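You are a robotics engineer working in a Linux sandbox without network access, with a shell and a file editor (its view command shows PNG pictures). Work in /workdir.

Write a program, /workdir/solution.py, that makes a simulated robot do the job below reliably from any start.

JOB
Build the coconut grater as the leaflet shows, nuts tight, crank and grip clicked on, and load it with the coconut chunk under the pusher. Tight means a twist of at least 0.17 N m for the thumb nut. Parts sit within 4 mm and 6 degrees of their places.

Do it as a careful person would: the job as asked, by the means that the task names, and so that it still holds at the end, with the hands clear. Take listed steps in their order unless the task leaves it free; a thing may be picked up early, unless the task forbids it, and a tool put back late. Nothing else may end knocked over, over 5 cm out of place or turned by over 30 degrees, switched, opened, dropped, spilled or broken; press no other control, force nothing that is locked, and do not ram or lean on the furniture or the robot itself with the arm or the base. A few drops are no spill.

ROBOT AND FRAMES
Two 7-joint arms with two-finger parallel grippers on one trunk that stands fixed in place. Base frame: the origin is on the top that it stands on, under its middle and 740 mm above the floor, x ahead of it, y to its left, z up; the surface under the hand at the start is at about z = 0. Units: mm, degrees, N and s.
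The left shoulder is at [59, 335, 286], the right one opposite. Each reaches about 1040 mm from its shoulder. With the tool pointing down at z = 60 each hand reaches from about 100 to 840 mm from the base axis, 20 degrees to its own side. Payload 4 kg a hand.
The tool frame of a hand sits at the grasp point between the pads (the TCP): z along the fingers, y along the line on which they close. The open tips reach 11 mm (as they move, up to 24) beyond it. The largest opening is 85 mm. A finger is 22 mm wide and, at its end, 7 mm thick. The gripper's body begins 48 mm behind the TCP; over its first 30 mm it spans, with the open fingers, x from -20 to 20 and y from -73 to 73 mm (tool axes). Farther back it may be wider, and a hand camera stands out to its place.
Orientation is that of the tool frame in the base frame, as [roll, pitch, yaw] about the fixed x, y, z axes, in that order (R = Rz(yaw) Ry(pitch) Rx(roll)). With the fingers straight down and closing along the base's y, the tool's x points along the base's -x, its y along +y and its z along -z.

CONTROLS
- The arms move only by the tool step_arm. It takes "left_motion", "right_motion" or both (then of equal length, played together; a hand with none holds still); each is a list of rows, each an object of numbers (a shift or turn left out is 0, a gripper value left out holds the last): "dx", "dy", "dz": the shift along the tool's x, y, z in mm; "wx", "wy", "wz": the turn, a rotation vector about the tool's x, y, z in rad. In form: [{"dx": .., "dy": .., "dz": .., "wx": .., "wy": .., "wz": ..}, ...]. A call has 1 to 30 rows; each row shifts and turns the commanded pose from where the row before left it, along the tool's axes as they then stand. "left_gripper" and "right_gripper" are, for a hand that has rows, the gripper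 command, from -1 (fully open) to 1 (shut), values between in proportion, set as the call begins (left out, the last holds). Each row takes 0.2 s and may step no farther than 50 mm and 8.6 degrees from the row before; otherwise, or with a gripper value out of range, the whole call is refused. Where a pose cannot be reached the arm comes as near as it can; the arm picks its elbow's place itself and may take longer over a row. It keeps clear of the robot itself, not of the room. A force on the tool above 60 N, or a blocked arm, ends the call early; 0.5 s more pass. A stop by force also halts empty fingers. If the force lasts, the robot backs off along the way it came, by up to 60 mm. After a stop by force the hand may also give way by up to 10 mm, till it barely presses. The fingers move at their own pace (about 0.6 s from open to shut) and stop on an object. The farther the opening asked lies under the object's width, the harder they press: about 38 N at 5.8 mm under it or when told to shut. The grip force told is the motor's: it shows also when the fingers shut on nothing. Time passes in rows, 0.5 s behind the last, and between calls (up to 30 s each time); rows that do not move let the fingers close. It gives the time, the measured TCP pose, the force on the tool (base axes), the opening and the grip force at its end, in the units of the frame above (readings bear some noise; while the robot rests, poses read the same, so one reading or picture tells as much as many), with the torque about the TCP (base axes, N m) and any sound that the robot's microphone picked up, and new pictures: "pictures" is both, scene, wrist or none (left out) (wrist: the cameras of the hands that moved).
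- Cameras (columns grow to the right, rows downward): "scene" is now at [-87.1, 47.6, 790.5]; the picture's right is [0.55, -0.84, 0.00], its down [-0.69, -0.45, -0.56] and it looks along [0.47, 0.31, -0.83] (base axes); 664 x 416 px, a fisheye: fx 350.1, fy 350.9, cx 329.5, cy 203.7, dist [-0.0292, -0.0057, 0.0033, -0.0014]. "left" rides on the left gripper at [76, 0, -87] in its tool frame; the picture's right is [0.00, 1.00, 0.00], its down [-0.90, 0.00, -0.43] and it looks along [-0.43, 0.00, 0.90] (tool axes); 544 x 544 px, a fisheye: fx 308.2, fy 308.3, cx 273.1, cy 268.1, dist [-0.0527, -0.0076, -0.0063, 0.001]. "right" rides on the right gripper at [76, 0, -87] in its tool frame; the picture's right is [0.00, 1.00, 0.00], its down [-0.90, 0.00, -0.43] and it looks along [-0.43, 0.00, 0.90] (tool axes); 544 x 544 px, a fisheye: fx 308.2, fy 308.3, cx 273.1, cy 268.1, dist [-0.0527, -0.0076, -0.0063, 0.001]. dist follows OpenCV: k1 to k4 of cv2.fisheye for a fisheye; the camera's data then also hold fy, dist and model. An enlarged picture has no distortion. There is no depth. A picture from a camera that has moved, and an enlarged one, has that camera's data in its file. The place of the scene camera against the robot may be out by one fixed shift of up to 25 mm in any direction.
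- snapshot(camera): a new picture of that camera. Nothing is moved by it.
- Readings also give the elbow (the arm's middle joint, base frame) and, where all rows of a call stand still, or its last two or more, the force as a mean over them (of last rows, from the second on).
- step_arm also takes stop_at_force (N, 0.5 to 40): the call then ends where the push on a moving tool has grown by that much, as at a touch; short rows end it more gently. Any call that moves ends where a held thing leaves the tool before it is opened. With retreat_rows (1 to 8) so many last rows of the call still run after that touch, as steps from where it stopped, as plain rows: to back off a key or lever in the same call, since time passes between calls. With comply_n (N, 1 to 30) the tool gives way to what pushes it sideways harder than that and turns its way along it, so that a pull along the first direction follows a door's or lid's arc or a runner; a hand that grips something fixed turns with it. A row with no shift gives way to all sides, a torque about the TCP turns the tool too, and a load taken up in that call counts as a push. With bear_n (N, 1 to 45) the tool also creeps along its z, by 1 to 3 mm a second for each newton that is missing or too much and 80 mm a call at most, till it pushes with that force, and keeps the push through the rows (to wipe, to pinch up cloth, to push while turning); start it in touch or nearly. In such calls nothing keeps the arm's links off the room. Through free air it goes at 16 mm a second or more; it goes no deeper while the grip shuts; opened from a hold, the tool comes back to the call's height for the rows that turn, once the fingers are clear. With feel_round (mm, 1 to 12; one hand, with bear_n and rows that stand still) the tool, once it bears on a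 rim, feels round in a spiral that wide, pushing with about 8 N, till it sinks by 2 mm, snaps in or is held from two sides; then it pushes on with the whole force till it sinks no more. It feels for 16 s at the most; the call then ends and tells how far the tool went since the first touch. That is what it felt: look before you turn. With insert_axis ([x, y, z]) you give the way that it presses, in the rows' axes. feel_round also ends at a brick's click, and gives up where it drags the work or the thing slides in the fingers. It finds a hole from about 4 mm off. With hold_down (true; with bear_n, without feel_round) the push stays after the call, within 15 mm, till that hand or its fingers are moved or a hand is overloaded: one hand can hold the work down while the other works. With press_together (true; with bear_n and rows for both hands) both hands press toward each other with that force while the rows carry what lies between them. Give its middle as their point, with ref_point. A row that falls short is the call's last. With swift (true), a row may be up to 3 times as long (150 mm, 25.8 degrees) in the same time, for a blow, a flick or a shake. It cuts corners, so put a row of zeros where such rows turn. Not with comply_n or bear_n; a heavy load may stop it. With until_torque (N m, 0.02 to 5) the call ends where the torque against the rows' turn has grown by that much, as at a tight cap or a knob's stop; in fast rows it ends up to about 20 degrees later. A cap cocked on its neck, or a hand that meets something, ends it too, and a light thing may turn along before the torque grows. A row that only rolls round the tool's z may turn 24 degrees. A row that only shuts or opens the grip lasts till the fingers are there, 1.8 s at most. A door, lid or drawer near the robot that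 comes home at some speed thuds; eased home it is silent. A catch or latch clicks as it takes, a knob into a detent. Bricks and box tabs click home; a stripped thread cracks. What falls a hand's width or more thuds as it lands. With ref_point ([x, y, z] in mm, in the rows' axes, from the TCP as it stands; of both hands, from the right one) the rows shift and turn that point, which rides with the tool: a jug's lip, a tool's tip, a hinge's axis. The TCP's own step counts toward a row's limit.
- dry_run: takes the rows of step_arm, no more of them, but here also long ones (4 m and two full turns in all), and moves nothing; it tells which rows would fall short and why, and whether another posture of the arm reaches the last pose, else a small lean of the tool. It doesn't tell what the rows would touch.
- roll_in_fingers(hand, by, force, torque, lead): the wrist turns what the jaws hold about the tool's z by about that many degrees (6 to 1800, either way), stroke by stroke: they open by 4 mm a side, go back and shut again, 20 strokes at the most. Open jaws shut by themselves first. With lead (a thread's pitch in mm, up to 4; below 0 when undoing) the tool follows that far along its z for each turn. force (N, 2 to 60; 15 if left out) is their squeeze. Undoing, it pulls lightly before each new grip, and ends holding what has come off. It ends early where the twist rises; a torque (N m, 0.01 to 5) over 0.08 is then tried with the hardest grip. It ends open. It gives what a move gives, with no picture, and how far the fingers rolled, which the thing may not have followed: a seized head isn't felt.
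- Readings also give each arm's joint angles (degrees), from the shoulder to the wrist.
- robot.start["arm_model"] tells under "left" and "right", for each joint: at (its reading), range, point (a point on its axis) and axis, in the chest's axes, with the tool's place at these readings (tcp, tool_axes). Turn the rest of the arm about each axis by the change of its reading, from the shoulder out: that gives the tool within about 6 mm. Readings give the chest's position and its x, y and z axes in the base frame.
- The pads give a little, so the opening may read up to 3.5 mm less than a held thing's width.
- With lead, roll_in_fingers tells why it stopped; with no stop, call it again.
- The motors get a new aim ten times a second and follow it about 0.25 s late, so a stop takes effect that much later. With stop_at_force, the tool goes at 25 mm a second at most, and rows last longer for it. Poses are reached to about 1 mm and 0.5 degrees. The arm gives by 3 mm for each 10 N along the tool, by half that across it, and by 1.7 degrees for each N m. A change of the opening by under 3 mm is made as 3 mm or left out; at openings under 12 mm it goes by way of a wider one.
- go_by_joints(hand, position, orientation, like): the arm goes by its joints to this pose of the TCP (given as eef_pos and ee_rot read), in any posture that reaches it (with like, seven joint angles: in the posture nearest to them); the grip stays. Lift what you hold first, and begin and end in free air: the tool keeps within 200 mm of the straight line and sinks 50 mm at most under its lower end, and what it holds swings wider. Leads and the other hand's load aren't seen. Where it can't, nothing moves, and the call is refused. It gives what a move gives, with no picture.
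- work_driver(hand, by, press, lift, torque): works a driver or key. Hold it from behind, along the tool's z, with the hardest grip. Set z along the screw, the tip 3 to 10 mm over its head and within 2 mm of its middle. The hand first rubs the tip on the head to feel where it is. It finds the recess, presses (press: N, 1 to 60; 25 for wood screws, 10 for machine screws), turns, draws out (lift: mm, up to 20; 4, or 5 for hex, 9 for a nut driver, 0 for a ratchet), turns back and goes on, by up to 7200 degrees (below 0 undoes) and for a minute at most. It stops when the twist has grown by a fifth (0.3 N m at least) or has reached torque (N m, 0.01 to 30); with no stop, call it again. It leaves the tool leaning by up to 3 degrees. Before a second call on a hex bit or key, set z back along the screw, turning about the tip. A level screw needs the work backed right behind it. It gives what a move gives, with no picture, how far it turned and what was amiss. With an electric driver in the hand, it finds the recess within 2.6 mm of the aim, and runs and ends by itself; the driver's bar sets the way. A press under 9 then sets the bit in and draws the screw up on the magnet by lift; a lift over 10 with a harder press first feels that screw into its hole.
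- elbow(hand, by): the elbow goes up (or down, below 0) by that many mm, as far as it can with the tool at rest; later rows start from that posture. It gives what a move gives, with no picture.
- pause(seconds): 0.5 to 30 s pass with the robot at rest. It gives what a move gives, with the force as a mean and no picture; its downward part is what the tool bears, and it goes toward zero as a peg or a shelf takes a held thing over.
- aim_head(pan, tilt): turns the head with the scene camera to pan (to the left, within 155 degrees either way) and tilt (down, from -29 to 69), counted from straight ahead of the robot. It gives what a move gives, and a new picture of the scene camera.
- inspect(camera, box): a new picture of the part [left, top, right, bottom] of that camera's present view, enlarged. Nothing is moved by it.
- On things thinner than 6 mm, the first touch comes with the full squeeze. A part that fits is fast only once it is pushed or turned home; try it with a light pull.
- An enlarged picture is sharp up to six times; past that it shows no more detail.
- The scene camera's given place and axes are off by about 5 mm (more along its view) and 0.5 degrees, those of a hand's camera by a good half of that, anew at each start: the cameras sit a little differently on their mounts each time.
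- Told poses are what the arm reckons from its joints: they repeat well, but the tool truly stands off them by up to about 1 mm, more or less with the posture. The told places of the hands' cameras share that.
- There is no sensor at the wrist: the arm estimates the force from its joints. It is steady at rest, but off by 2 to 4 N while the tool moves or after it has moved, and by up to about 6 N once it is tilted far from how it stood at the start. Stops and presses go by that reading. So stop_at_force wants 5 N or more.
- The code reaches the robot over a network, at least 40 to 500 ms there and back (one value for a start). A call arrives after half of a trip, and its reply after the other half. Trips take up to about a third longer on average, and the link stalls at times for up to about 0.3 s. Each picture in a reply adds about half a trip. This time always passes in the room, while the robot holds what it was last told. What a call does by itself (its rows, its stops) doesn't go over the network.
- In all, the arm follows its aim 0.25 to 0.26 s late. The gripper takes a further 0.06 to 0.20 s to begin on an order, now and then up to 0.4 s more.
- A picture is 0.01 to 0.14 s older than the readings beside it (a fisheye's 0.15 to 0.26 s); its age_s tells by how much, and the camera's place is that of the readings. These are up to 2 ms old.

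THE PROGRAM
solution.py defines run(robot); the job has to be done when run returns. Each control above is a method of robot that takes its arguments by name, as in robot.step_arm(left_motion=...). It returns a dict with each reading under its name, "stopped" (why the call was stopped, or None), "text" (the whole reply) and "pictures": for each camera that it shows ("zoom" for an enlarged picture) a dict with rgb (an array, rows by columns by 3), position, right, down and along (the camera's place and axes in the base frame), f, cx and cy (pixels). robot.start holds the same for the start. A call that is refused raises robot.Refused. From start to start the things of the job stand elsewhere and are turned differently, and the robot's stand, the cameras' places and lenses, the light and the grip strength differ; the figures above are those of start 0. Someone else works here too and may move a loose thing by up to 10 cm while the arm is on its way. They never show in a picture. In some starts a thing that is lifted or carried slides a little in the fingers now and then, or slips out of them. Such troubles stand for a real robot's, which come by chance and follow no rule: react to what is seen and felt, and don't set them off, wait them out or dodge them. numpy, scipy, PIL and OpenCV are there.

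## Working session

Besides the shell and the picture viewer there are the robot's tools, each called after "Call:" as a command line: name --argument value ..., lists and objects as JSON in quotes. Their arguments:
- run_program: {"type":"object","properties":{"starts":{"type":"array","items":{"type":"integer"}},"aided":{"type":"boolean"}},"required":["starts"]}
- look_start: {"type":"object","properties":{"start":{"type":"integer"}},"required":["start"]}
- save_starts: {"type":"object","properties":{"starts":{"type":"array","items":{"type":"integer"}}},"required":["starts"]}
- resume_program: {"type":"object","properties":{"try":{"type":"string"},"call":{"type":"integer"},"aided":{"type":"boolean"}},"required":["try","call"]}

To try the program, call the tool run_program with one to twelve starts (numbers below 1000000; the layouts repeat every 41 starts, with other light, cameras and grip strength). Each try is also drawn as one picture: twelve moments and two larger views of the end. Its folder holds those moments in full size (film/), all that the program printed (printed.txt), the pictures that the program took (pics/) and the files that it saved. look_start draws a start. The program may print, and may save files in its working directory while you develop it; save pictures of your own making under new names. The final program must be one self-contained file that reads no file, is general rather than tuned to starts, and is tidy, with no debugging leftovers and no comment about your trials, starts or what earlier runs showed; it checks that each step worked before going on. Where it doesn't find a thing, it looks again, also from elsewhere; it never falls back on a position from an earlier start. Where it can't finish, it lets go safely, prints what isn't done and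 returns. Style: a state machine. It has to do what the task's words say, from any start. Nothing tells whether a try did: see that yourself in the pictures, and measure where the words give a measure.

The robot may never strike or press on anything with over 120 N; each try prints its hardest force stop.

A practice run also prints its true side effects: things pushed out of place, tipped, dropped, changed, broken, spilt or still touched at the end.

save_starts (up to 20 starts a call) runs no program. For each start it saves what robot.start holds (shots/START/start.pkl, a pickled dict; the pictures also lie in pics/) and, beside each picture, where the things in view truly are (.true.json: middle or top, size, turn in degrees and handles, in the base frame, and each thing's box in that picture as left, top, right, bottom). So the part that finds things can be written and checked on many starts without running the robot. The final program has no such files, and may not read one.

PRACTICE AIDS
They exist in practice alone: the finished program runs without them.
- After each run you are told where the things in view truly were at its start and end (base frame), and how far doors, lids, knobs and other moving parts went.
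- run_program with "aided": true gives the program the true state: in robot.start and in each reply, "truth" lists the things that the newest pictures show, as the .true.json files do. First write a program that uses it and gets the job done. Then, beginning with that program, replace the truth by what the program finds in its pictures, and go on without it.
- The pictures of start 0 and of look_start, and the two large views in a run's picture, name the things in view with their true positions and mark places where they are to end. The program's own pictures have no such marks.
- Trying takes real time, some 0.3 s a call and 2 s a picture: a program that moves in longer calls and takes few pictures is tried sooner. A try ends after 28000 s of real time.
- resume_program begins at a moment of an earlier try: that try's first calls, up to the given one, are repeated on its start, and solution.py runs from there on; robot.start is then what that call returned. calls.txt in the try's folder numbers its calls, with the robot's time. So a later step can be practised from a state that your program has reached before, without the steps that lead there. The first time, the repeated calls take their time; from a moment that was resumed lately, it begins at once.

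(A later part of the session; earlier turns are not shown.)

```bash
cd /workdir && cat src/d_view.py src/e_room.py
```

```text
# ----------------------------------------------------------------------------
# Pictures, and the fitting of shapes to the edges in them.
# ----------------------------------------------------------------------------

class View:
    """A picture with its camera; mount is the correction of the camera's told pose."""

    def __init__(self, picture, mount=None):
        axes = np.column_stack([picture['right'], picture['down'], picture['along']])
        self.told = pose(picture['position'], Rotation.from_matrix(axes).as_matrix())
        self.pose = self.told if mount is None else self.told @ mount
        self.focal = np.array([picture['f'], picture.get('fy', picture['f'])], float)
        self.centre = np.array([picture['cx'], picture['cy']], float)
        self.dist = picture.get('dist') if picture.get('model') == 'fisheye' else None
        self.rgb = np.ascontiguousarray(picture['rgb'][..., :3])
        self.size = np.array(self.rgb.shape[1::-1])
        self.screens = np.zeros((0, 3, 3))
        self.cache = {}

    @property
    def eye(self):
        return self.pose[:3, 3]

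    def project(self, points):
        p = (np.asarray(points, float) - self.eye) @ self.pose[:3, :3]
        if self.dist is None:
            return p[..., :2] / np.maximum(p[..., 2:], 1e-3) * self.focal + self.centre
        r = np.maximum(np.linalg.norm(p[..., :2], axis=-1, keepdims=True), 1e-9)
        t = np.arctan2(r, p[..., 2:])
        bent = t * (1 + sum(k * t ** (2 * i + 2) for i, k in enumerate(self.dist)))
        return p[..., :2] / r * bent * self.focal + self.centre

    def on_plane(self, pixels, height):
        """Where pixels of an enlarged picture meet a level plane."""
        flat = (np.asarray(pixels, float) - self.centre) / self.focal
        rays = np.concatenate([flat, np.ones_like(flat[..., :1])], -1) @ self.pose[:3, :3].T
        return self.eye + rays * (height - self.eye[2]) / np.minimum(rays[..., 2:], -1e-3)

    def shows(self, pixels, margin=2):
        return ((pixels >= margin) & (pixels <= self.size - 1 - margin)).all(-1)

    def scale(self, point):
        """Pixels to the mm at that point."""
        return self.focal[0] / max((point - self.eye) @ self.pose[:3, 2], 20.0)

    def smooth(self, sigma):
        """The blurred picture, as brightness and two colour differences."""
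        if sigma not in self.cache:
            tone = np.log(cv2.GaussianBlur(self.rgb.astype(np.float32), (0, 0), sigma) + 25)
            mix = np.array([[0.3, 0.45, 0.25], [1.2, -1.2, 0], [0.4, 0.4, -0.8]], np.float32)
            self.cache[sigma] = tone @ (100 * mix.T)
        return self.cache[sigma]

    def sample(self, pixels, sigma):
        grid = pixels.reshape(len(pixels), -1, 2).astype(np.float32)
        values = cv2.remap(self.smooth(sigma), grid, None, cv2.INTER_LINEAR, borderMode=cv2.BORDER_REPLICATE)
        return values.reshape(*pixels.shape[:-1], 3)


@dataclass
class Match:
    """Edge points of a shape and the picture edges found beside them."""
    points: np.ndarray
    normals: np.ndarray
    targets: np.ndarray
    weights: np.ndarray
    silhouette: np.ndarray
    scale: float

    def errors(self, view, T):
        """Distances in mm from the projected points to their edges."""
        return ((view.project(apply(T, self.points)) - self.targets) * self.normals).sum(1) / self.scale


def match_edges(view, shape, T, reach, count=420):
    """Looks for picture edges within reach (mm) of the shape's edges at pose T."""
    points, directions, silhouette = shape.outline(apply(inverse(T), view.eye), count)
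    world = apply(T, points)
    pixels = view.project(world)
    tangents = view.project(apply(T, points + 0.5 * directions)) - pixels
    scale = view.scale(apply(T, shape.middle))
    keep = view.shows(pixels, 4) & (np.linalg.norm(tangents, axis=1) > 0.1 * scale)
    keep[keep] = unhidden(world[keep], view.eye, view.screens)
    points, pixels, tangents, silhouette = points[keep], pixels[keep], unit(tangents[keep]), silhouette[keep]
    normals = tangents[:, ::-1] * (1, -1)
    if not len(points):
        return Match(points, normals, pixels, np.zeros(0), silhouette, scale)
    span = max(reach * scale, 2.0)
    stride = 0.5 if span < 8 else 1.0
    sigma = 0.9 if span < 12 else 1.6
    offsets = np.arange(-math.ceil(span / stride) - 2, math.ceil(span / stride) + 3) * stride
    grid = (pixels[:, None, None] + offsets[:, None, None] * normals[:, None, None]
            + np.array([-2.0, 0.0, 2.0])[:, None] * sigma * tangents[:, None, None])
    profile = view.sample(grid, sigma).mean(2)
    slope = np.linalg.norm(profile[:, 2:] - profile[:, :-2], axis=2) * sigma / stride
    before, here, after = slope[:, :-2], slope[:, 1:-1], slope[:, 2:]
    offsets = offsets[2:-2]
    contrast = np.clip((here - 1.5) / 4.0, 0, 1) * (here >= before) * (here > after)
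    merit = contrast * here ** 0.3 * np.exp(-1.5 * (offsets / span) ** 2)
    rows, best = np.arange(len(points)), merit.argmax(1)
    a, b, c = before[rows, best], here[rows, best], after[rows, best]
    found = offsets[best] + stride * np.clip(0.5 * (a - c) / np.minimum(a - 2 * b + c, -1e-6), -0.5, 0.5)
    return Match(points, normals, pixels + found[:, None] * normals, contrast[rows, best], silhouette, scale)


def edge_maps(view, blur):
    """For each of eight directions, how near each pixel is to an edge that faces that way."""
    if ('maps', blur) not in view.cache:
        tone = view.smooth(0.9 if blur < 2.5 else 1.3)
        gx, gy = (cv2.Sobel(tone, cv2.CV_32F, *order, scale=0.25) for order in ((1, 0), (0, 1)))
        xx, yy, xy = (gx * gx).sum(2), (gy * gy).sum(2), (gx * gy).sum(2)
        facing = 0.5 * np.arctan2(2 * xy, xx - yy)
        slope = np.sqrt(xx + yy) * (0.9 if blur < 2.5 else 1.3)
        u, v = np.meshgrid(*(np.arange(n, dtype=np.float32) for n in view.size))
        ridge = np.ones(slope.shape, bool)
        for s in (1, -1):
            ridge &= slope >= cv2.remap(slope, u + s * np.cos(facing), v + s * np.sin(facing), cv2.INTER_LINEAR)
        strength = np.clip((slope - 2.0) / 5.0, 0, 1) * ridge
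        maps = []
        for k in range(8):
            wide = cv2.dilate(strength * np.clip((np.cos(2 * (facing - k * np.pi / 8)) - 0.5) / 0.35, 0, 1).astype(np.float32),
                              cv2.getStructuringElement(cv2.MORPH_ELLIPSE, (2 * round(blur) + 1,) * 2))
            maps.append(cv2.GaussianBlur(wide, (0, 0), 0.6 * blur))
        view.cache['maps', blur] = np.array(maps)
    return view.cache['maps', blur]


def scan(view, shape, poses, tolerance, count=160):
    """Scores poses of a shape that lie close together by the picture edges under its edges."""
    middle = poses[len(poses) // 2]
    points, directions, _ = shape.outline(apply(inverse(middle), view.eye), count)
    world = apply(middle, points)
    keep = view.shows(view.project(world)) & unhidden(world, view.eye, view.screens)
    if keep.sum() < 12:
        return np.zeros(len(poses))
    maps = edge_maps(view, max(1, round(tolerance * view.scale(apply(middle, shape.middle)))))
    rotations, origins = poses[:, :3, :3].transpose(0, 2, 1), poses[:, None, :3, 3]
    pixels = view.project(points[keep] @ rotations + origins)
    tangents = view.project((points + directions)[keep] @ rotations + origins) - pixels
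    bins = np.round(np.arctan2(tangents[..., 0], -tangents[..., 1]) * 8 / np.pi).astype(int) % 8
    u, v = np.clip(np.round(pixels), 0, view.size - 1).astype(int).transpose(2, 0, 1)
    return maps[bins, v, u].mean(1)


def fit(sights, spread, reaches, start=None):
    """Finds the values that lay shapes on their edges, and the share of edge points that agree.

    A sight is (view, shape, place); place(values) gives the shape's pose. The values are
    expected within spread of zero.
    """
    spread = np.asarray(spread, float)
    values = np.zeros(len(spread)) if start is None else np.array(start, float)
    free = np.flatnonzero(spread)
    prior = 1 / spread[free] ** 2

    def errors(at):
        return np.concatenate([m.errors(view, place(at)) for m, (view, _, place) in zip(matches, sights)])

    for reach in reaches:
        matches = [match_edges(view, shape, place(values), reach) for view, shape, place in sights]
        trust = np.concatenate([m.weights * np.where(m.silhouette, 1.0, 0.6) for m in matches])
        if len(trust) < 12:
            return values, 0.0
        blur = np.concatenate([np.full(len(m.weights), max(0.35 * reach, 0.6 / m.scale)) for m in matches])
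        miss = errors(values)
        nudges = 0.01 * spread[free, None] * np.eye(len(spread))[free]
        slopes = np.stack([(errors(values + d) - miss) / d.sum() for d in nudges], 1)
        for _ in range(3):
            weights = 0.15 * trust / (blur * (1 + (miss / blur) ** 2)) ** 2
            change = -np.linalg.solve(slopes.T @ (slopes * weights[:, None]) + np.diag(prior),
                                      slopes.T @ (weights * miss) + prior * values[free])
            values[free] += change
            miss = miss + slopes @ change
    near = np.concatenate([np.full(len(m.weights), max(0.5, 1.0 / m.scale)) for m in matches])
    return values, float(np.concatenate([m.weights for m in matches]) @ (np.abs(miss) < near) / max(len(miss), 40))


def locate(views, shape, guess, spread, frame=None, seeds=3):
    """Refines a pose; spread is how far it may be off along and about the axes of frame (mm, degrees)."""
    frame = shift(*apply(guess, shape.middle)) if frame is None else frame
    spread = np.concatenate([spread[:3], np.radians(spread[3:])])
    local = inverse(frame) @ guess

    def place(values):
        return frame @ from_twist(values) @ local

    lever = np.linalg.norm(apply(local, shape.corners), axis=1).max()
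    extents = 2 * spread * (1, 1, 1, lever, lever, lever)
    pitch = 0.9
    while np.prod(2 * (extents // pitch) + 1) > 4000:
        pitch *= 1.15
    axes = [np.arange(-(e // pitch), e // pitch + 1) * pitch for e in extents]
    grid = np.stack(np.meshgrid(*axes, indexing='ij'), -1).reshape(-1, 6)
    twists = grid / (1, 1, 1, lever, lever, lever)
    moves = np.tile(np.eye(4), (len(grid), 1, 1))
    moves[:, :3, 3], moves[:, :3, :3] = twists[:, :3], Rotation.from_rotvec(twists[:, 3:]).as_matrix()
    merit = sum(scan(view, shape, frame @ moves @ local, 0.6 * pitch) for view in views) / len(views)
    merit -= 0.01 * ((twists / np.maximum(spread, 1e-9)) ** 2).sum(1)
    results = []
    for _ in range(seeds):
        k = merit.argmax()
        if results and merit[k] < 0.75 * top:
            break
        top = merit[k] if not results else top
        reaches = [r for r in (3.0, 2.0) if r < 1.5 * pitch] + [1.4, 1.0, 0.7]
        values, score = fit([(view, shape, place) for view in views], spread, reaches, twists[k])
        results.append((score - 0.005 * ((values / np.maximum(spread, 1e-9)) ** 2).sum(), score, place(values)))
        merit[np.linalg.norm(grid - grid[k], axis=1) < 2.1 * pitch] = -1
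    _, score, found = max(results, key=lambda r: r[0])
    return found, score


# ----------------------------------------------------------------------------
# The arms' kinematics, and the room that they must keep clear of.
# ----------------------------------------------------------------------------

class Chain:
    """One arm's joints. Angles are in radians here; everything works on whole batches."""

    SWIVELS = np.radians([0, 20, -20, 45, -45, 75, -75, 110, -110])
    LINKS = [(1, 3, t, 58) for t in (0.45, 0.7)] + [(1, 3, 1.0, 66)] + \
            [(3, 5, t, 57) for t in (0.25, 0.5, 0.75)] + [(3, 5, 1.0, 62)] + [(5, 6, t, 52) for t in (0.35, 0.7)]

    def __init__(self, start, side):
        model, chest = start['arm_model'][side], np.array(start['chest position'])
        self.limits = np.radians(model['range'])
        self.points, self.axes = np.array(model['point']) + chest, unit(model['axis'])
        self.tool = pose(np.array(model['tcp']) + chest, Rotation.from_matrix(np.array(model['tool_axes']).T).as_matrix())
        tools, points, axes = self.forward(-np.radians([model['at']]))
        self.tool, self.points, self.axes = tools[0], points[0], axes[0]
        self.signs = np.sign(self.axes[np.arange(7), [2, 1, 2, 1, 2, 1, 2]])
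        self.radii = np.array([link[3] for link in self.LINKS], float)

    def forward(self, joints):
        """Tool poses, and a point and the direction of each joint's axis."""
        count = len(joints)
        rotation, offset = np.tile(np.eye(3), (count, 1, 1)), np.zeros((count, 3))
        points, axes = np.zeros((count, 7, 3)), np.zeros((count, 7, 3))
        for k in range(7):
            points[:, k], axes[:, k] = rotation @ self.points[k] + offset, rotation @ self.axes[k]
            cross = np.cross(np.eye(3), self.axes[k])
            angle = joints[:, k, None, None]
            rotation = rotation @ (np.eye(3) + np.sin(angle) * cross + (1 - np.cos(angle)) * (cross @ cross))
            offset = points[:, k] - rotation @ self.points[k]
        tools = np.tile(np.eye(4), (count, 1, 1))
        tools[:, :3, :3], tools[:, :3, 3] = rotation @ self.tool[:3, :3], rotation @ self.tool[:3, 3] + offset
        return tools, points, axes

    def seeds(self, targets):
        """Rough postures for each target: every swivel of the elbow, with the wrist bent either way."""
        heights = self.points[:, 2]
        upper, fore, hand = heights[3] - heights[1], heights[5] - heights[3], self.tool[2, 3] - heights[5]
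        index, swivel = (a.ravel() for a in np.meshgrid(np.arange(len(targets)), self.SWIVELS))
        wrist = targets[index, :3, 3] - hand * targets[index, :3, 2] - self.points[1]
        bend = np.arccos(np.clip(((wrist ** 2).sum(1) - upper ** 2 - fore ** 2) / (2 * upper * fore), -1, 1))
        vx, vy, vz = fore * np.sin(bend) * np.cos(swivel), fore * np.sin(bend) * np.sin(swivel), upper + fore * np.cos(bend)
        lean = np.arccos(np.clip(wrist[:, 2] / np.hypot(vx, vz), -1, 1)) - np.arctan2(vx, vz)
        pan = np.arctan2(wrist[:, 1], wrist[:, 0]) - np.arctan2(vy, vx * np.cos(lean) + vz * np.sin(lean))
        forearm = (Rotation.from_euler('ZYZ', np.stack([pan, lean, swivel], 1))
                   * Rotation.from_rotvec(bend[:, None] * Y)).as_matrix()
        rest = forearm.transpose(0, 2, 1) @ targets[index, :3, :3] @ self.tool[:3, :3].T
        a, b, c = np.arctan2(rest[:, 1, 2], rest[:, 0, 2]), np.arccos(np.clip(rest[:, 2, 2], -1, 1)), np.arctan2(rest[:, 2, 1], -rest[:, 2, 0])
        joints = np.concatenate([np.stack([pan, lean, swivel, bend, a, b, c], 1),
                                 np.stack([pan, lean, swivel, bend, a + np.pi, -b, c + np.pi], 1)])
        joints = (joints * self.signs + np.pi) % (2 * np.pi) - np.pi
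        usable = self.margin(joints) > 0
        return np.tile(index, 2)[usable], joints[usable]

    def track(self, joints, targets, rounds=4):
        """Moves postures to their targets with the least joint motion; tells which arrive."""
        for _ in range(rounds + 1):
            tools, points, axes = self.forward(joints)
            twist = Rotation.from_matrix(targets[:, :3, :3] @ tools[:, :3, :3].transpose(0, 2, 1)).as_rotvec()
            miss = np.concatenate([(targets[:, :3, 3] - tools[:, :3, 3]) / 300, twist], 1)
            if np.abs(miss).max() < 0.002:
                break
            columns = np.concatenate([np.cross(axes, tools[:, None, :3, 3] - points) / 300, axes], 2)
            step = columns @ np.linalg.solve(columns.transpose(0, 2, 1) @ columns + 2e-3 * np.eye(6), miss[..., None])
            joints = joints + np.clip(step[..., 0], -0.4, 0.4)
        return joints, np.abs(miss).max(1) < 0.01, self.link_spheres(points)

    def link_spheres(self, points):
        return np.stack([points[:, a] + t * (points[:, b] - points[:, a]) for a, b, t, _ in self.LINKS], 1)

    def margin(self, joints):
        """Degrees left before the nearest joint limit."""
        return np.degrees(np.minimum(joints - self.limits[:, 0], self.limits[:, 1] - joints).min(-1))

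    def strain(self, joints):
        """A price for postures near limits or with the wrist straight, and for a swivelled arm."""
        room = np.degrees(np.minimum(joints - self.limits[:, 0], self.limits[:, 1] - joints))
        angles = np.degrees(np.abs(joints))
        return ((np.maximum((30, 20, 30, 15, 30, 18, 30) - room, 0) / 8) ** 2).sum(-1) \
            + (np.maximum(25 - angles[..., 5], 0) / 10) ** 2 \
            + (np.maximum(-np.degrees(joints[..., 1]) * self.signs[1] - 20, 0) / 8) ** 2 \
            + (angles[..., 2] / 70) ** 2 + (angles[..., 4] / 100) ** 2 + (angles[..., 0] / 120) ** 2


class Solids:
    """Boxes, rods and balls, for the distance of spheres from them."""

    def __init__(self, entries=(), balls=()):
        self.entries, self.balls = list(entries), list(balls)

    def add(self, T, solids):
        self.entries += [(T @ shift(*middle), half, radius) for middle, half, radius in solids]
        return self

    def __add__(self, other):
        return Solids(self.entries + other.entries, self.balls + other.balls)

    def hulls(self):
        """The corners of a convex body round each solid."""
        signs = np.array([(a, b, c) for a in (-1, 1) for b in (-1, 1) for c in (-1, 1)])
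        prism = np.array([level(angle) + c * Z for angle in range(0, 360, 30) for c in (-1, 1)])
        return [apply(T, half * (prism if radius else signs)) for T, half, radius in self.entries] \
            + [ball[:3] + ball[3] * prism for ball in self.balls]

    def clearance(self, centres, radii, far=60.0):
        """For each batch of spheres (batches, spheres, 3), the least distance to any solid."""
        least = np.full(len(centres), float(far))
        if not len(centres):
            return least
        centres = centres.astype(np.float32)
        low, high = centres.min(1) - radii.max() - far, centres.max(1) + radii.max() + far
        for T, half, radius in self.entries:
            extent = np.abs(T[:3, :3]) @ half
            near = np.flatnonzero(((high > T[:3, 3] - extent) & (low < T[:3, 3] + extent)).all(1))
            if not len(near):
                continue
            local = np.abs((centres[near] - T[:3, 3].astype(np.float32)) @ T[:3, :3].astype(np.float32))
            if radius:
                across = np.hypot(local[..., 0], local[..., 1]) - radius
            else:
                a, b = local[..., 0] - half[0], local[..., 1] - half[1]
                across = np.hypot(np.maximum(a, 0), np.maximum(b, 0)) + np.minimum(np.maximum(a, b), 0)
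            along = local[..., 2] - half[2]
            distance = np.hypot(np.maximum(across, 0), np.maximum(along, 0)) + np.minimum(np.maximum(across, along), 0)
            least[near] = np.minimum(least[near], (distance - radii).min(1))
        for ball in self.balls:
            near = np.flatnonzero(((high > ball[:3] - ball[3]) & (low < ball[:3] + ball[3])).all(1))
            distance = np.linalg.norm(centres[near] - ball[:3].astype(np.float32), axis=2) - ball[3]
            least[near] = np.minimum(least[near], (distance - radii).min(1))
        return least


def cover(solids, T):
    """Spheres that roughly cover a part's solids, in the frame in which the part has pose T."""
    balls = []
    for middle, half, round_radius in solids:
        radius = max(half.min(), 6.0)
        spans = [np.linspace(-r, r, math.ceil(r / radius) + 1) if r > 0.5 else [0] for r in half - radius]
        points = np.stack(np.meshgrid(*spans), -1).reshape(-1, 3).astype(float)
        if round_radius > radius:
            points[:, :2] /= np.maximum(np.linalg.norm(points[:, :2], axis=1, keepdims=True) / (round_radius - radius), 1)
        balls += [(*p, 1.15 * radius) for p in apply(T, points + middle)]
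    return np.array(balls)


def crowding(clearance, wanted):
    """A price that rises as the clearance falls short of the one wanted, without bound at a touch."""
    return np.where(clearance > 0, 3 * np.maximum(1 - clearance / wanted, 0) ** 2, np.inf)
```

```bash
cd /workdir && cat src/f_arm.py src/g_plan.py
```

```text
# ----------------------------------------------------------------------------
# Moving an arm and looking through its camera.
# ----------------------------------------------------------------------------

class Link:
    """The robot and its latest readings."""

    def __init__(self, robot):
        self.robot, self.readings = robot, dict(robot.start)
        self.heard = ''

    def call(self, control, **arguments):
        reply = getattr(self.robot, control)(**arguments)
        self.readings.update(reply)
        self.heard += ' '.join(line for line in reply['text'].splitlines() if line.startswith('heard'))
        return reply


def between(A, B, shares):
    """Poses on the straight way from A to B."""
    twist = to_twist(inverse(A) @ B)
    return [A @ from_twist(share * twist) for share in shares]


def eased(A, B, stride):
    """Rows of at most stride mm and a few degrees from A to B, starting and ending gently."""
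    distance, angle = gap(A, B)
    count = math.ceil(max(distance / stride, angle / 4.5, 1e-3))
    weights = np.array([0.5] + [1.0] * (count - 1) + [0.35, 0.15])
    return between(A, B, np.cumsum(weights) / weights.sum())


def paced(A, B, stride):
    count = math.ceil(max(gap(A, B)[0] / stride, gap(A, B)[1] / 3, 1e-3))
    return between(A, B, np.arange(1, count + 1) / count)


class Arm:
    def __init__(self, link, side):
        self.link, self.side = link, side
        self.chain = Chain(link.readings, side)
        self.aim = self.tool
        self.lens = View(link.readings['pictures'][side])
        self.camera = inverse(self.tool) @ self.lens.told
        self.mount = np.eye(4)
        self.load = np.zeros((0, 4))
        self.way_out, self.shunned, self.balked = [], [], None
        self.rest = np.radians([0, -15, 0, 68, 0, 92, 0]) * self.chain.signs

    def reading(self, name):
        return np.array(self.link.readings[f'{self.side}_{name}'], float)

    @property
    def tool(self):
        return pose(self.reading('eef_pos'), Rotation.from_euler('xyz', self.reading('ee_rot'), degrees=True).as_matrix())

    @property
    def joints(self):
        return np.radians(self.reading('joint angles'))

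    @property
    def width(self):
        return float(np.clip(self.reading('grip_width'), 0, OPEN))

    @property
    def force(self):
        return self.reading('wrist_force')

    @property
    def resting(self):
        return bool(np.abs(self.joints - self.rest).max() < 0.2)

    def tool_at(self, joints):
        return self.chain.forward(joints[None])[0][0]

    def spheres(self):
        return np.concatenate([hand_spheres(self.width), self.load])

    def shuns(self, tools):
        """Tells which poses of the tool are like one that the robot has refused to go to."""
        like = np.zeros(tools.shape[:-2], bool)
        for T in self.shunned:
            like |= (np.linalg.norm((tools - T)[..., :3, 3], axis=-1) < 25) & ((tools * T)[..., :3, :3].sum((-1, -2)) > 2.93)
        return like

    def screens(self):
        """The triangles of the gripper, in its own frame."""
        return np.concatenate([linkage(self.width), Shape(pads(self.width)).triangles])

    def follow(self, poses, width=None, **options):
        """Goes through the poses, one a row. Tells why the arm was stopped, if it was."""
        if width is not None:
            options[f'{self.side}_gripper'] = float(np.clip(1 - 2 * width / OPEN, -1, 1))
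        for first in range(0, len(poses), 30):
            rows = []
            for T in poses[first:first + 30]:
                twist = to_twist(inverse(self.aim) @ T).round(7)
                rows.append(dict(zip(('dx', 'dy', 'dz', 'wx', 'wy', 'wz'), twist.tolist())))
                self.aim = T
            stopped = self.link.call('step_arm', **{f'{self.side}_motion': rows}, **options)['stopped']
            if stopped:
                self.aim = self.tool
                return stopped
        return None

    def glide(self, *targets, stride=28.0, width=None):
        """Goes through free air, straight from target to target."""
        poses = [T for A, B in zip((self.aim, *targets), targets) for T in eased(A, B, stride)]
        stopped = self.follow(poses + poses[-1:], width)
        if stopped or gap(self.tool, targets[-1])[0] > 4:
            self.aim = self.tool
            raise Mishap(f'the {self.side} arm did not get through')

    def feel(self, target, force, stride=5.0):
        """Goes slowly toward the target; tells whether something stopped it."""
        return bool(self.follow(paced(self.aim, target, stride), stop_at_force=force))

    def set_jaws(self, width):
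        self.follow([self.aim] * 3, width)

    def back_out(self):
        """Goes gently back along the way that the hand came in by."""
        self.aim, targets, self.way_out = self.tool, self.way_out, []
        return not any(self.feel(target, 25) for target in targets)

    def go(self, goal):
        """Goes straight to a posture by the joints, in legs so short that the robot keeps to that way."""
        start, self.balked = self.joints, None
        count = math.ceil((np.abs(goal - start) / np.radians((40, 40, 40, 40, 40, 40, 80))).max())
        for joints in np.linspace(start, goal, count + 1)[1:]:
            T = self.tool_at(joints)
            angles = Rotation.from_matrix(T[:3, :3]).as_euler('xyz', degrees=True)
            try:
                stopped = self.link.call('go_by_joints', hand=self.side, position=T[:3, 3].tolist(),
                                         orientation=angles.tolist(), like=np.degrees(joints).tolist())['stopped']
            except self.link.robot.Refused:
                self.balked = joints
                return False
            self.aim = self.tool
            if stopped:
                raise Mishap(f'the {self.side} arm was stopped on its way')
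            if np.abs(self.joints - joints).max() > 0.2:
                return False
        return True

    def look(self, points):
        """An enlarged picture that holds these points."""
        self.lens.pose = self.tool @ self.camera @ self.mount
        pixels = np.clip(self.lens.project(points), 0, self.lens.size - 1)
        side = int(np.clip(np.ptp(pixels, axis=0).max() + 24, 110, self.lens.size.min()))
        corner = np.clip((pixels.min(0) + pixels.max(0) - side) // 2, 0, self.lens.size - side).astype(int)
        reply = self.link.call('inspect', camera=self.side, box=[*corner.tolist(), *(corner + side).tolist()])
        return self.view(reply['pictures']['zoom'])

    def look_wide(self):
        return self.view(self.link.call('snapshot', camera=self.side)['pictures'][self.side])

    def view(self, picture):
        view = View(picture, self.mount)
        view.screens = apply(self.tool, self.screens())
        return view

    def calibrate(self):
        """Finds how the camera sits on the hand from where it sees the open pads."""
        shape = Shape(pads(float(self.reading('grip_width'))))
        self.mount = np.eye(4)
        view = self.look(apply(self.tool, shape.corners))
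        view.screens = apply(self.tool, linkage(self.width))
        seen, score = locate([view], shape, self.tool, (2.5, 2.5, 2.5, 0.25, 0.25, 0.25), view.told)
        if score > 0.6:
            self.mount = inverse(view.told) @ self.tool @ inverse(seen) @ view.told
        return score > 0.6


class Mishap(Exception):
    """Something did not go as planned."""


# ----------------------------------------------------------------------------
# Postures for a path of the tool, and the way from posture to posture.
# ----------------------------------------------------------------------------

@dataclass
class Postures:
    """Postures from which an arm can follow paths: which path, the joints at its ends, the price."""
    path: np.ndarray
    first: np.ndarray
    last: np.ndarray
    price: np.ndarray


def sweep(paths, stride=14.0):
    """Paths (count, keys, 4, 4) with poses added between their keys, which differ little in turn."""
    legs = []
    for k in range(paths.shape[1] - 1):
        A, B = paths[:, k, None], paths[:, k + 1, None]
        count = math.ceil(np.linalg.norm((B - A)[..., :3, 3], axis=-1).max() / stride) + 1
        legs.append(A + np.linspace(0, 1, count)[:, None, None] * (B - A))
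    return np.concatenate(legs, 1)


def placed(spheres, tools):
    return spheres[:, :3] @ np.swapaxes(tools[..., :3, :3], -1, -2) + tools[..., None, :3, 3]


def room_for(paths, spheres, solids):
    """The least clearance of spheres that ride along each path."""
    centres = placed(spheres, sweep(paths))
    return solids.clearance(centres.reshape(-1, len(spheres), 3), spheres[:, 3], 25).reshape(len(paths), -1).min(1)


def above_table(paths, spheres):
    return (placed(spheres, paths)[..., 2] - spheres[:, 3]).min((1, 2))


def arm_clearance(chain, tools, links, solids):
    """How far the links are from the room and the table, and the hand from the upper arm."""
    hand = placed(np.array([(0, 0, -20, 0), (0, 0, -120, 0), (70, 0, -130, 0)]), tools)
    own = np.linalg.norm(hand[:, :, None] - links[:, None, :3], axis=3).min((1, 2)) - 125
    return np.minimum.reduce([solids.clearance(links, chain.radii), (links[..., 2] - chain.radii).min(1), own])


def postures(arm, paths, prices, solids, most):
    """Finds and prices the postures for the cheapest paths."""
    chain, prices = arm.chain, np.where(arm.shuns(paths).any(1), np.inf, prices)
    chosen = np.argsort(prices)[:most]
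    chosen = chosen[np.isfinite(prices[chosen])]
    if not len(chosen):
        return Postures(chosen, np.zeros((0, 7)), np.zeros((0, 7)), np.zeros(0))
    index, joints = chain.seeds(paths[chosen, 0])
    path, first, price = chosen[index], None, np.zeros(len(index))
    for k in range(paths.shape[1] if len(path) else 0):
        joints, arrived, links = chain.track(joints, paths[path, k])
        here = chain.strain(joints) + crowding(arm_clearance(chain, paths[path, k], links, solids) - 8, 45)
        price = np.maximum(price, np.where(arrived & (chain.margin(joints) > 6), here, np.inf))
        first = joints if first is None else first
    good = np.isfinite(price)
    return Postures(path[good], (joints if first is None else first)[good], joints[good], price[good] + prices[path[good]])


def effort(a, b):
    """A price for the joint travel from each of the postures a to each of b."""
    return (np.abs(a[:, None] - b) * (1.0, 1.0, 0.8, 0.8, 0.4, 0.5, 0.25)).sum(2) * 0.3


def leg_prices(arm, starts, ends, solids):
    """Prices moves of the joints from starts to ends; one that the robot would not make directly is barred."""
    chain, spheres = arm.chain, arm.spheres()
    count = int(np.clip(np.abs(ends - starts).max() * 10, 8, 30))
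    shares = np.linspace(0, 1, count)[:, None]
    joints = starts[:, None] + shares * (ends - starts)[:, None]
    tools, points, _ = chain.forward(joints.reshape(-1, 7))
    centres = placed(spheres, tools)
    clearance = np.minimum.reduce([solids.clearance(centres, spheres[:, 3]), (centres[..., 2] - spheres[:, 3]).min(1),
                                   arm_clearance(chain, tools, chain.link_spheres(points), solids)])
    clearance = clearance.reshape(len(starts), count)
    at_ends = clearance[:, :1] + shares.T * (clearance[:, -1:] - clearance[:, :1])
    needed = np.minimum(at_ends - 5, 20)
    way = tools[:, :3, 3].reshape(len(starts), count, 3)
    stray = np.linalg.norm(way - (way[:, :1] + shares * (way[:, -1:] - way[:, :1])), axis=2).max(1)
    sink = np.minimum(way[:, 0, 2], way[:, -1, 2]) - way[..., 2].min(1)
    price = 1 + 0.3 * np.abs(ends - starts).max(1) + 6 * (np.maximum(1 - clearance / 50, 0) ** 2).mean(1)
    return np.where((clearance > needed).all(1) & (stray < 170) & (sink < 35), price, np.inf)


def waypoints(arm, start, goal):
    """Postures between two others, with the hand raised or drawn toward the free middle of the room."""
    chain = arm.chain
    shares = np.linspace(0, 1, 5)[:, None]
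    joints = start + shares * (goal - start)
    tools = chain.forward(joints)[0]
    line = tools[0, :3, 3] + shares * (tools[-1, :3, 3] - tools[0, :3, 3])
    middle = np.array([360, 0.45 * chain.points[0, 1], 430])
    raised = np.column_stack([line[:, :2], np.maximum(line[:, 2] + 90, 350)])
    targets = np.tile(tools, (3, 1, 1))
    targets[:, :3, 3] = np.concatenate([raised, (raised + middle) / 2, np.tile(middle, (5, 1))])
    found, arrived, _ = chain.track(np.tile(joints, (3, 1)), targets, 8)
    found = np.concatenate([joints[1:-1], found[arrived]])
    return found[chain.margin(found) > 8]


def route(arm, start, goal, solids):
    """The postures by which the arm gets from start to goal, or None."""
    if leg_prices(arm, start[None], goal[None], solids)[0] < 3.2:
        return [goal]
    nodes = np.concatenate([start[None], waypoints(arm, start, goal), goal[None]])
    prices = np.full((len(nodes),) * 2, np.inf)
    prices[0, 1:] = leg_prices(arm, np.tile(start, (len(nodes) - 1, 1)), nodes[1:], solids)
    prices[1:-1, -1] = leg_prices(arm, nodes[1:-1], np.tile(goal, (len(nodes) - 2, 1)), solids)
    if min(prices[0, -1], (prices[0] + prices[:, -1]).min()) > 6:
        for k in range(1, len(nodes) - 1):
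            prices[k, 1:-1] = leg_prices(arm, np.tile(nodes[k], (len(nodes) - 2, 1)), nodes[1:-1], solids)
    totals, before = dijkstra(np.where(np.isfinite(prices), prices, 0), indices=0, return_predecessors=True)
    if not np.isfinite(totals[-1]):
        return None
    way = [len(nodes) - 1]
    while before[way[0]] > 0:
        way.insert(0, before[way[0]])
    return list(nodes[way])


def room_toward(arm, ends, solids, begin=0.0):
    """The room that the arm keeps on short straight moves of its tool, from a share of the way on."""
    joints, arrived, links = arm.chain.track(np.tile(arm.joints, (len(ends), 1)), ends, 6)
    paths, spheres = np.stack([arm.tool + begin * (ends - arm.tool), ends], 1), arm.spheres()
    room = np.minimum.reduce([room_for(paths, spheres, solids), above_table(paths, spheres),
                              arm_clearance(arm.chain, ends, links, solids)])
    return np.where(arrived & (arm.chain.margin(joints) > 6), room, -np.inf)


def peek(arm, part, solids):
    """A pose close by from which the camera sees the host's peg, past the fingers and the part in them."""
    middle = part.host.pose @ shift(*part.peg_middle) @ swing(Z, part.way)
    spots = apply(middle, [12 * level(a) + z * part.travel * Z for a in range(0, 360, 45) for z in (-0.5, 0, 0.5)])
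    screens = np.concatenate([arm.screens(), apply(part.held, part.kind.shape.triangles)])
    offsets = np.array([(x, y, 0) for x in (0, -30, -60) for y in (0, 35, -35, 70, -70)])
    tools = np.array([arm.tool @ shift(*offset) for offset in offsets])
    room = room_toward(arm, tools, solids)
    merit = np.where(room >= min(room[0], 8) - 1, -0.001 * np.linalg.norm(offsets, axis=1), -np.inf)
    for k, T in enumerate(tools):
        camera = T @ arm.camera
        ray = middle[:3, 3] - camera[:3, 3]
        merit[k] += unhidden(apply(inverse(T), spots), arm.camera[:3, 3], screens).mean() \
            - 0.003 * angle_between(ray, -Z) - (angle_between(ray, camera[:3, 2]) > 40)
    return tools[merit.argmax()]


def vantages(arm, target, distance, slants):
    """Tool poses from which the camera sees a point clear of the fingers, priced by how far off the slants they are."""
    ways = [Z] + [apply(turn(level(a), tilt), Z) for tilt in (15, 30, 45, 58) for a in range(0, 360, 30)]
    tools = [tool_pose(target + distance * way, -way, level(roll)) @ turn(X, -19) @ inverse(arm.camera)
             for way in ways for roll in range(0, 360, 45)]
    return np.array(tools), np.repeat([(min(angle_between(way, s) for s in slants) / 15) ** 2 for way in ways], 8)


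def arm_solids(arm, *all_joints, margin=0.0):
    """The room that an arm takes up in these postures."""
    chain = arm.chain
    hand = np.array([(0, 0, -5, 36), (0, 34, -62, 40), (0, -34, -62, 40), (0, 0, -115, 52), (0, 0, -160, 52),
                     (85, 0, -104, 32), (64, 0, -158, 52)], float)
    tools, points, _ = chain.forward(np.array(all_joints))
    centres = np.concatenate([chain.link_spheres(points), placed(hand, tools)], 1)
    radii = np.concatenate([chain.radii, hand[:, 3]]) + margin
    return Solids(balls=[np.append(centre, radius) for posture in centres for centre, radius in zip(posture, radii)])
```

```bash
cd /workdir && sed -n 1,290p src/k_job.py
```

```text
# ----------------------------------------------------------------------------
# The job, as a state machine.
# ----------------------------------------------------------------------------

class State(Enum):
    START = auto()
    SURVEY = auto()
    SEARCH = auto()
    STUDY = auto()
    CHOOSE = auto()
    APPROACH = auto()
    GRASP = auto()
    SHIFT_BASE = auto()
    LIFT = auto()
    CARRY = auto()
    SET_DOWN = auto()
    STEADY = auto()
    ALIGN = auto()
    INSERT = auto()
    SCREW = auto()
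    CLICK = auto()
    RELEASE = auto()
    VERIFY = auto()
    GO_TO_CRANK = auto()
    TURN_CRANK = auto()
    RECOVER = auto()
    FINISH = auto()
    DONE = auto()


class Job:
    MOST_MISHAPS = 30
    NUT_TORQUE = 0.24

    def __init__(self, robot):
        self.scene = Scene()
        self.body = Body(robot, self.scene)
        self.scout = Scout(self.body, self.scene)
        self.link, self.arms = self.body.link, self.body.arms
        self.part = self.plan = self.home = self.base_goal = self.helper = None
        self.plans = []
        self.mishaps = self.turnings = 0

    def run(self, state=State.START):
        while state is not State.DONE:
            try:
                state = getattr(self, state.name.lower())()
            except Exception as mishap:
                print(f'{state.name.lower()}: {mishap}')
                self.mishaps += 1
                excess = self.mishaps - self.MOST_MISHAPS
                state = State.RECOVER if excess < 4 else State.FINISH if excess < 7 else State.DONE
        left = [part.kind.label for part in self.scene.parts if not part.fitted]
        print('Not done: ' + ', '.join(left) if left else 'The grater is built and loaded.')

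    @property
    def arm(self):
        return self.plan.arm

    # ----- What the states share -----

    def sight(self, view, part, guess, spread, laden=False):
        """Looks for a part near a guess, if laden with all that is fitted on it; tells how well it matches."""
        group, kind = (self.scene.group(part), self.scene.appearance(part)) if laden else ([part], part.kind)
        frame = guess if part.fitted and part.host else None
        found, score = locate([self.scene.screened(view, *group)], kind.shape, guess, spread, frame)
        if score > 0.55 * part.kind.par:
            self.scene.move(part, found)
        return score / part.kind.par

    def sight_seated(self, view, part, slack=0.0):
        """Looks for a fitted part within its play on its seat; the crank may also stand at another angle."""
        spread = (*np.maximum(part.play[:5], slack), 0 if part.kind.turned else max(part.play[5], slack))
        if part.swings and not self.sight_swing(view, part):
            return 0.0
        return self.sight(view, part, part.target @ turn(Z, part.swung if part.swings else 0), spread, True)

    def sight_swing(self, view, crank):
        """Looks for the crank's handle at every angle that it may have; tells whether one of them stands out."""
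        shape = self.scene.appearance(crank).shape.about(self.scene.grip.peg_middle, 38)
        view = self.scene.screened(view, *self.scene.group(crank))
        tried = [locate([view], shape, T, (0.8, 0.8, 1.2, 0, 0, 4), T, seeds=1) for T in crank.swing_range()]
        found, score = max(tried, key=lambda entry: entry[1])
        clear = score > max(0.45, *(other + 0.1 for T, other in tried if gap(T, found)[1] > 18))
        if clear:
            self.scene.move(crank, found)
        return clear

    def sight_peg(self, arm, part):
        """Looks closely at the peg that the part goes onto, and sets the host by it; tells how well it matches."""
        host = part.host
        view = arm.look(apply(host.pose, part.peg_middle + part.peg * np.array([X, -X, Y, -Y, Z, -Z])))
        freedom = ((0.6, 0.6, 1.2, 0, 0, 2), host.pose) if host.swings else ((1.5, 1.5, 0.4, 0, 0, 0), None)
        found, score = locate([self.scene.screened(view, host)], host.kind.shape.about(part.peg_middle, part.peg), host.pose, *freedom)
        if score > 0.5:
            self.scene.move(host, found)
        return score

    def sight_hold(self, view):
        """Finds how the part lies in the fingers; tells whether that is still near enough to the grasp meant."""
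        part, arm = self.part, self.arm
        if not self.holding():
            raise Mishap(f'the {part.kind.label} has left the fingers')
        part.pose = arm.tool @ part.held
        view = self.scene.screened(view, part)
        pinch = arm.tool @ shift(0, 0, tip_reach(arm.width) - 8)
        found, score = locate([view], part.kind.shape, part.pose, (1.5, 0.7, 1, 1, 2, 1), pinch)
        if score < 0.85 * part.kind.par:
            slid, better = locate([view], part.kind.shape, part.pose, (6, 0.7, 7, 1, 17, 1), pinch, seeds=6)
            found = slid if better > score + 0.08 else found
        part.pose, part.held = found, inverse(arm.tool) @ found
        arm.load = cover(part.kind.solids, part.held)
        distance, angle = gap(pinch, found @ self.plan.grasp.tool @ inverse(arm.tool) @ pinch)
        return distance < 4.5 and angle < 9

    def holding(self):
        return self.arm.width > max(self.plan.grasp.width - 4, 2) and self.arm.reading('grip_force') > 5

    def let_go(self):
        """Opens the fingers where they are and draws them back."""
        arm, tool = self.arm, self.arm.tool
        arm.follow(paced(arm.aim, tool, 4) + [tool])
        arm.set_jaws(self.plan.grasp.opening)
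        self.part.held, arm.load, arm.way_out = None, np.zeros((0, 4)), [tool @ LOOK]
        arm.glide(tool @ shift(0, 0, -30), stride=10)
        arm.glide(tool @ LOOK)
        arm.way_out = []

    def let_go_of_chute(self):
        if self.helper:
            arm, grasp, self.helper = self.helper.arm, self.helper.grasp, None
            tool = self.scene.hood.ideal @ grasp.tool
            if gap(arm.tool, tool)[0] < 15:
                arm.follow(paced(arm.aim, tool, 4) + [tool])
            arm.set_jaws(grasp.opening)
            arm.back_out()

    def lead_round(self):
        """Leads the crank's handle round to where it hangs, and on by as much as a stiff crank lags behind."""
        arm, crank, offsets = self.arm, self.scene.grip.host, handle_arc(self.scene.grip)
        arc = [moved(arm.aim, offset - offsets[0]) for offset in offsets]
        rows = [T for A, B in zip(arc, arc[1:]) for T in paced(A, B, 4.5)]
        if not arm.follow(rows + rows[-1:], stop_at_force=35) and self.holding():
            onward = unit(offsets[-1] - offsets[-2])
            beyond = moved(arm.aim, onward * np.clip(-arm.force @ onward - 1.5, 0, 10))
            arm.follow(paced(arm.aim, beyond, 3) + [beyond])
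            self.scene.move(crank, crank.pose @ turn(Z, -crank.swung))

    def lose(self, part):
        part.lost, self.scout.sightings = True, []

    def fail(self, what):
        self.part.failures.append((self.arm.side, self.plan.grasp))
        raise Mishap(f'the {self.part.kind.label} {what}')

    # ----- Finding the parts -----

    def start(self):
        """Parks the arms, finds how their cameras sit, and from them the table's edges."""
        ys = [arm.tool[1, 3] for arm in self.arms]
        self.scene.furnish(np.linspace(min(-425, ys[1] - 90), max(442, ys[0] + 90), 6), np.full(6, 490.0))
        if not self.body.park_both():
            raise Mishap('the arms find no way to their rests')
        for arm in self.arms:
            if arm.width < OPEN - 2:
                arm.set_jaws(OPEN)
            if not (arm.calibrate() or arm.calibrate()):
                print(f'the {arm.side} camera is used as told')
        self.scene.furnish(*table_edges([self.scout.overview(arm) for arm in self.arms]))
        return State.SURVEY

    def survey(self):
        """Looks over the whole table for the parts, and for how high everything else stands."""
        overviews = [self.scout.look_over(target, 470, Z) for target in self.scene.lookouts]
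        if sum(overview is not None for overview in overviews) < 5:
            raise Mishap('the table cannot be looked over')
        self.scene.heights = heights([overview for overview in overviews if overview], self.scene.area)
        self.scout.assign()
        return State.CHOOSE

    def search(self):
        """Looks for a missing part: where it was last, on the plate, then all over the table, from above and aslant."""
        scene, scout = self.scene, self.scout
        part = next(part for part in scene.parts if part.lost)
        slants = [Z, apply(turn(X, 30), Z), apply(turn(X, -30), Z)]
        places, first = scene.lookouts, []
        if part.pose is not None:
            last = np.append(part.middle[:2], 20)
            places = sorted(places, key=lambda place: np.linalg.norm(place - last))
            first = [partial(scout.look_over, last, 420, slant, True) for slant in slants[:2]]
        looks = [partial(scout.look_over, place, 430, slant, part.pose is not None or slant is not Z)
                 for slant in slants for place in places]
        if first and scene.base.known:
            sides = [partial(scout.look_over_plate, scene.base.pose[:3, :3] @ (0.3, side, 1.4)) for side in (-1, 1)]
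            looks = sides + looks if np.linalg.norm(last - scene.base.middle) < 230 else looks + sides
        for look in first + looks:
            if scout.assign():
                return State.CHOOSE
            look()
        return State.CHOOSE if scout.assign() else State.FINISH

    def study(self):
        doubtful = [part for part in self.scene.parts if part.doubtful]
        part = min(doubtful, key=lambda p: min(np.linalg.norm(arm.tool[:3, 3] - p.middle) + 200 * arm.resting for arm in self.arms))
        if not self.scout.study(part):
            self.scene.decoys.append(Sighting(part.kind, part.pose))
            part.lost = True
            self.scene.sort_clutter()
        part.doubtful, part.rivals = False, []
        return State.CHOOSE

    # ----- Fetching -----

    def errands(self):
        """The parts that might be fetched next, the most pressing first."""
        scene, due = self.scene, self.scene.due
        if due is scene.parts[1] and not scene.base.checked:
            self.base_goal = better_base(scene, self.arms) if scene.base.moves < 2 else None
            scene.base.checked = True
        if self.base_goal is not None:
            yield from in_the_way(scene, self.base_goal)
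            yield scene.base
            self.base_goal = None
        for part in scene.parts:
            if not part.fitted and part is not due and not part.checked and cornered(scene, part, self.arms):
                yield part
        yield due
        yield from blockers(scene, due, self.arms)

    def choose(self):
        if any(part.doubtful for part in self.scene.parts):
            return State.STUDY
        if any(part.lost for part in self.scene.parts):
            return State.SEARCH
        grip = self.scene.grip
        askew, tries = (4, 4) if grip.fitted else (10, 2)
        if grip.host.fitted and abs(grip.host.swung) > askew and self.turnings < tries:
            return State.GO_TO_CRANK
        for part in self.errands() if self.scene.due else ():
            self.plans = Planner(self.scene, part, self.arms).fetch_plans()
            if self.plans:
                self.part = part
                return State.APPROACH
        return State.FINISH

    def approach(self):
        for self.plan in self.plans:
            if self.body.reach(self.arm, self.plan.first):
                return State.GRASP
            self.part.failures.append((self.arm.side, self.plan.grasp))
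        raise Mishap(f'there is no way to the {self.part.kind.label}')

    def grasp(self):
        """Closes in on the part in two steps, looking before each, and grips it."""
        part, arm, grasp = self.part, self.arm, self.plan.grasp
        arm.set_jaws(grasp.opening)
        arm.way_out = [arm.tool]
        for slack, least in ((4, 0.66), (1.2, 0.55)):
            if self.sight(arm.look(part.corners()), part, part.pose, on_table(part.kind, part.pose, slack, 1.3 * slack)) < least:
                self.lose(part)
                self.fail('is not where it was')
            tool = part.pose @ self.plan.turned @ grasp.tool
            if slack > 2:
                arm.glide(tool @ shift(0, 0, -45))
        if arm.feel(tool, 10) and gap(arm.tool, tool)[0] > 2:
            self.lose(part)
            self.fail('or something beside it met the fingers')
        arm.set_jaws(grasp.width - 3 if part.kind.delicate else 0)
        if not self.holding():
            arm.follow([arm.aim] * 2)
        if not self.holding() or arm.width > grasp.width + 4:
            self.lose(part)
            self.fail('is not between the fingers')
        if part is self.scene.base:
            return State.SHIFT_BASE
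        arm.way_out = [drawn_out(part, arm.aim)]
        part.pose = part.pose @ self.plan.turned
        part.held = inverse(arm.tool) @ part.pose
        arm.load = cover(part.kind.solids, part.held)
        return State.LIFT

    def shift_base(self):
        """Slides the base a little, to where there is room for the crank."""
        base, arm = self.part, self.arm
        goal = self.base_goal @ inverse(base.pose) @ arm.aim
        arm.follow(paced(arm.aim, moved(arm.aim, 3 * Z), 2) + paced(moved(arm.aim, 3 * Z), moved(goal, 3 * Z), 4) + [goal] * 2)
        self.scene.move(base, self.base_goal)
        self.base_goal, base.doubtful = None, True
        base.moves += 1
        self.let_go()
```

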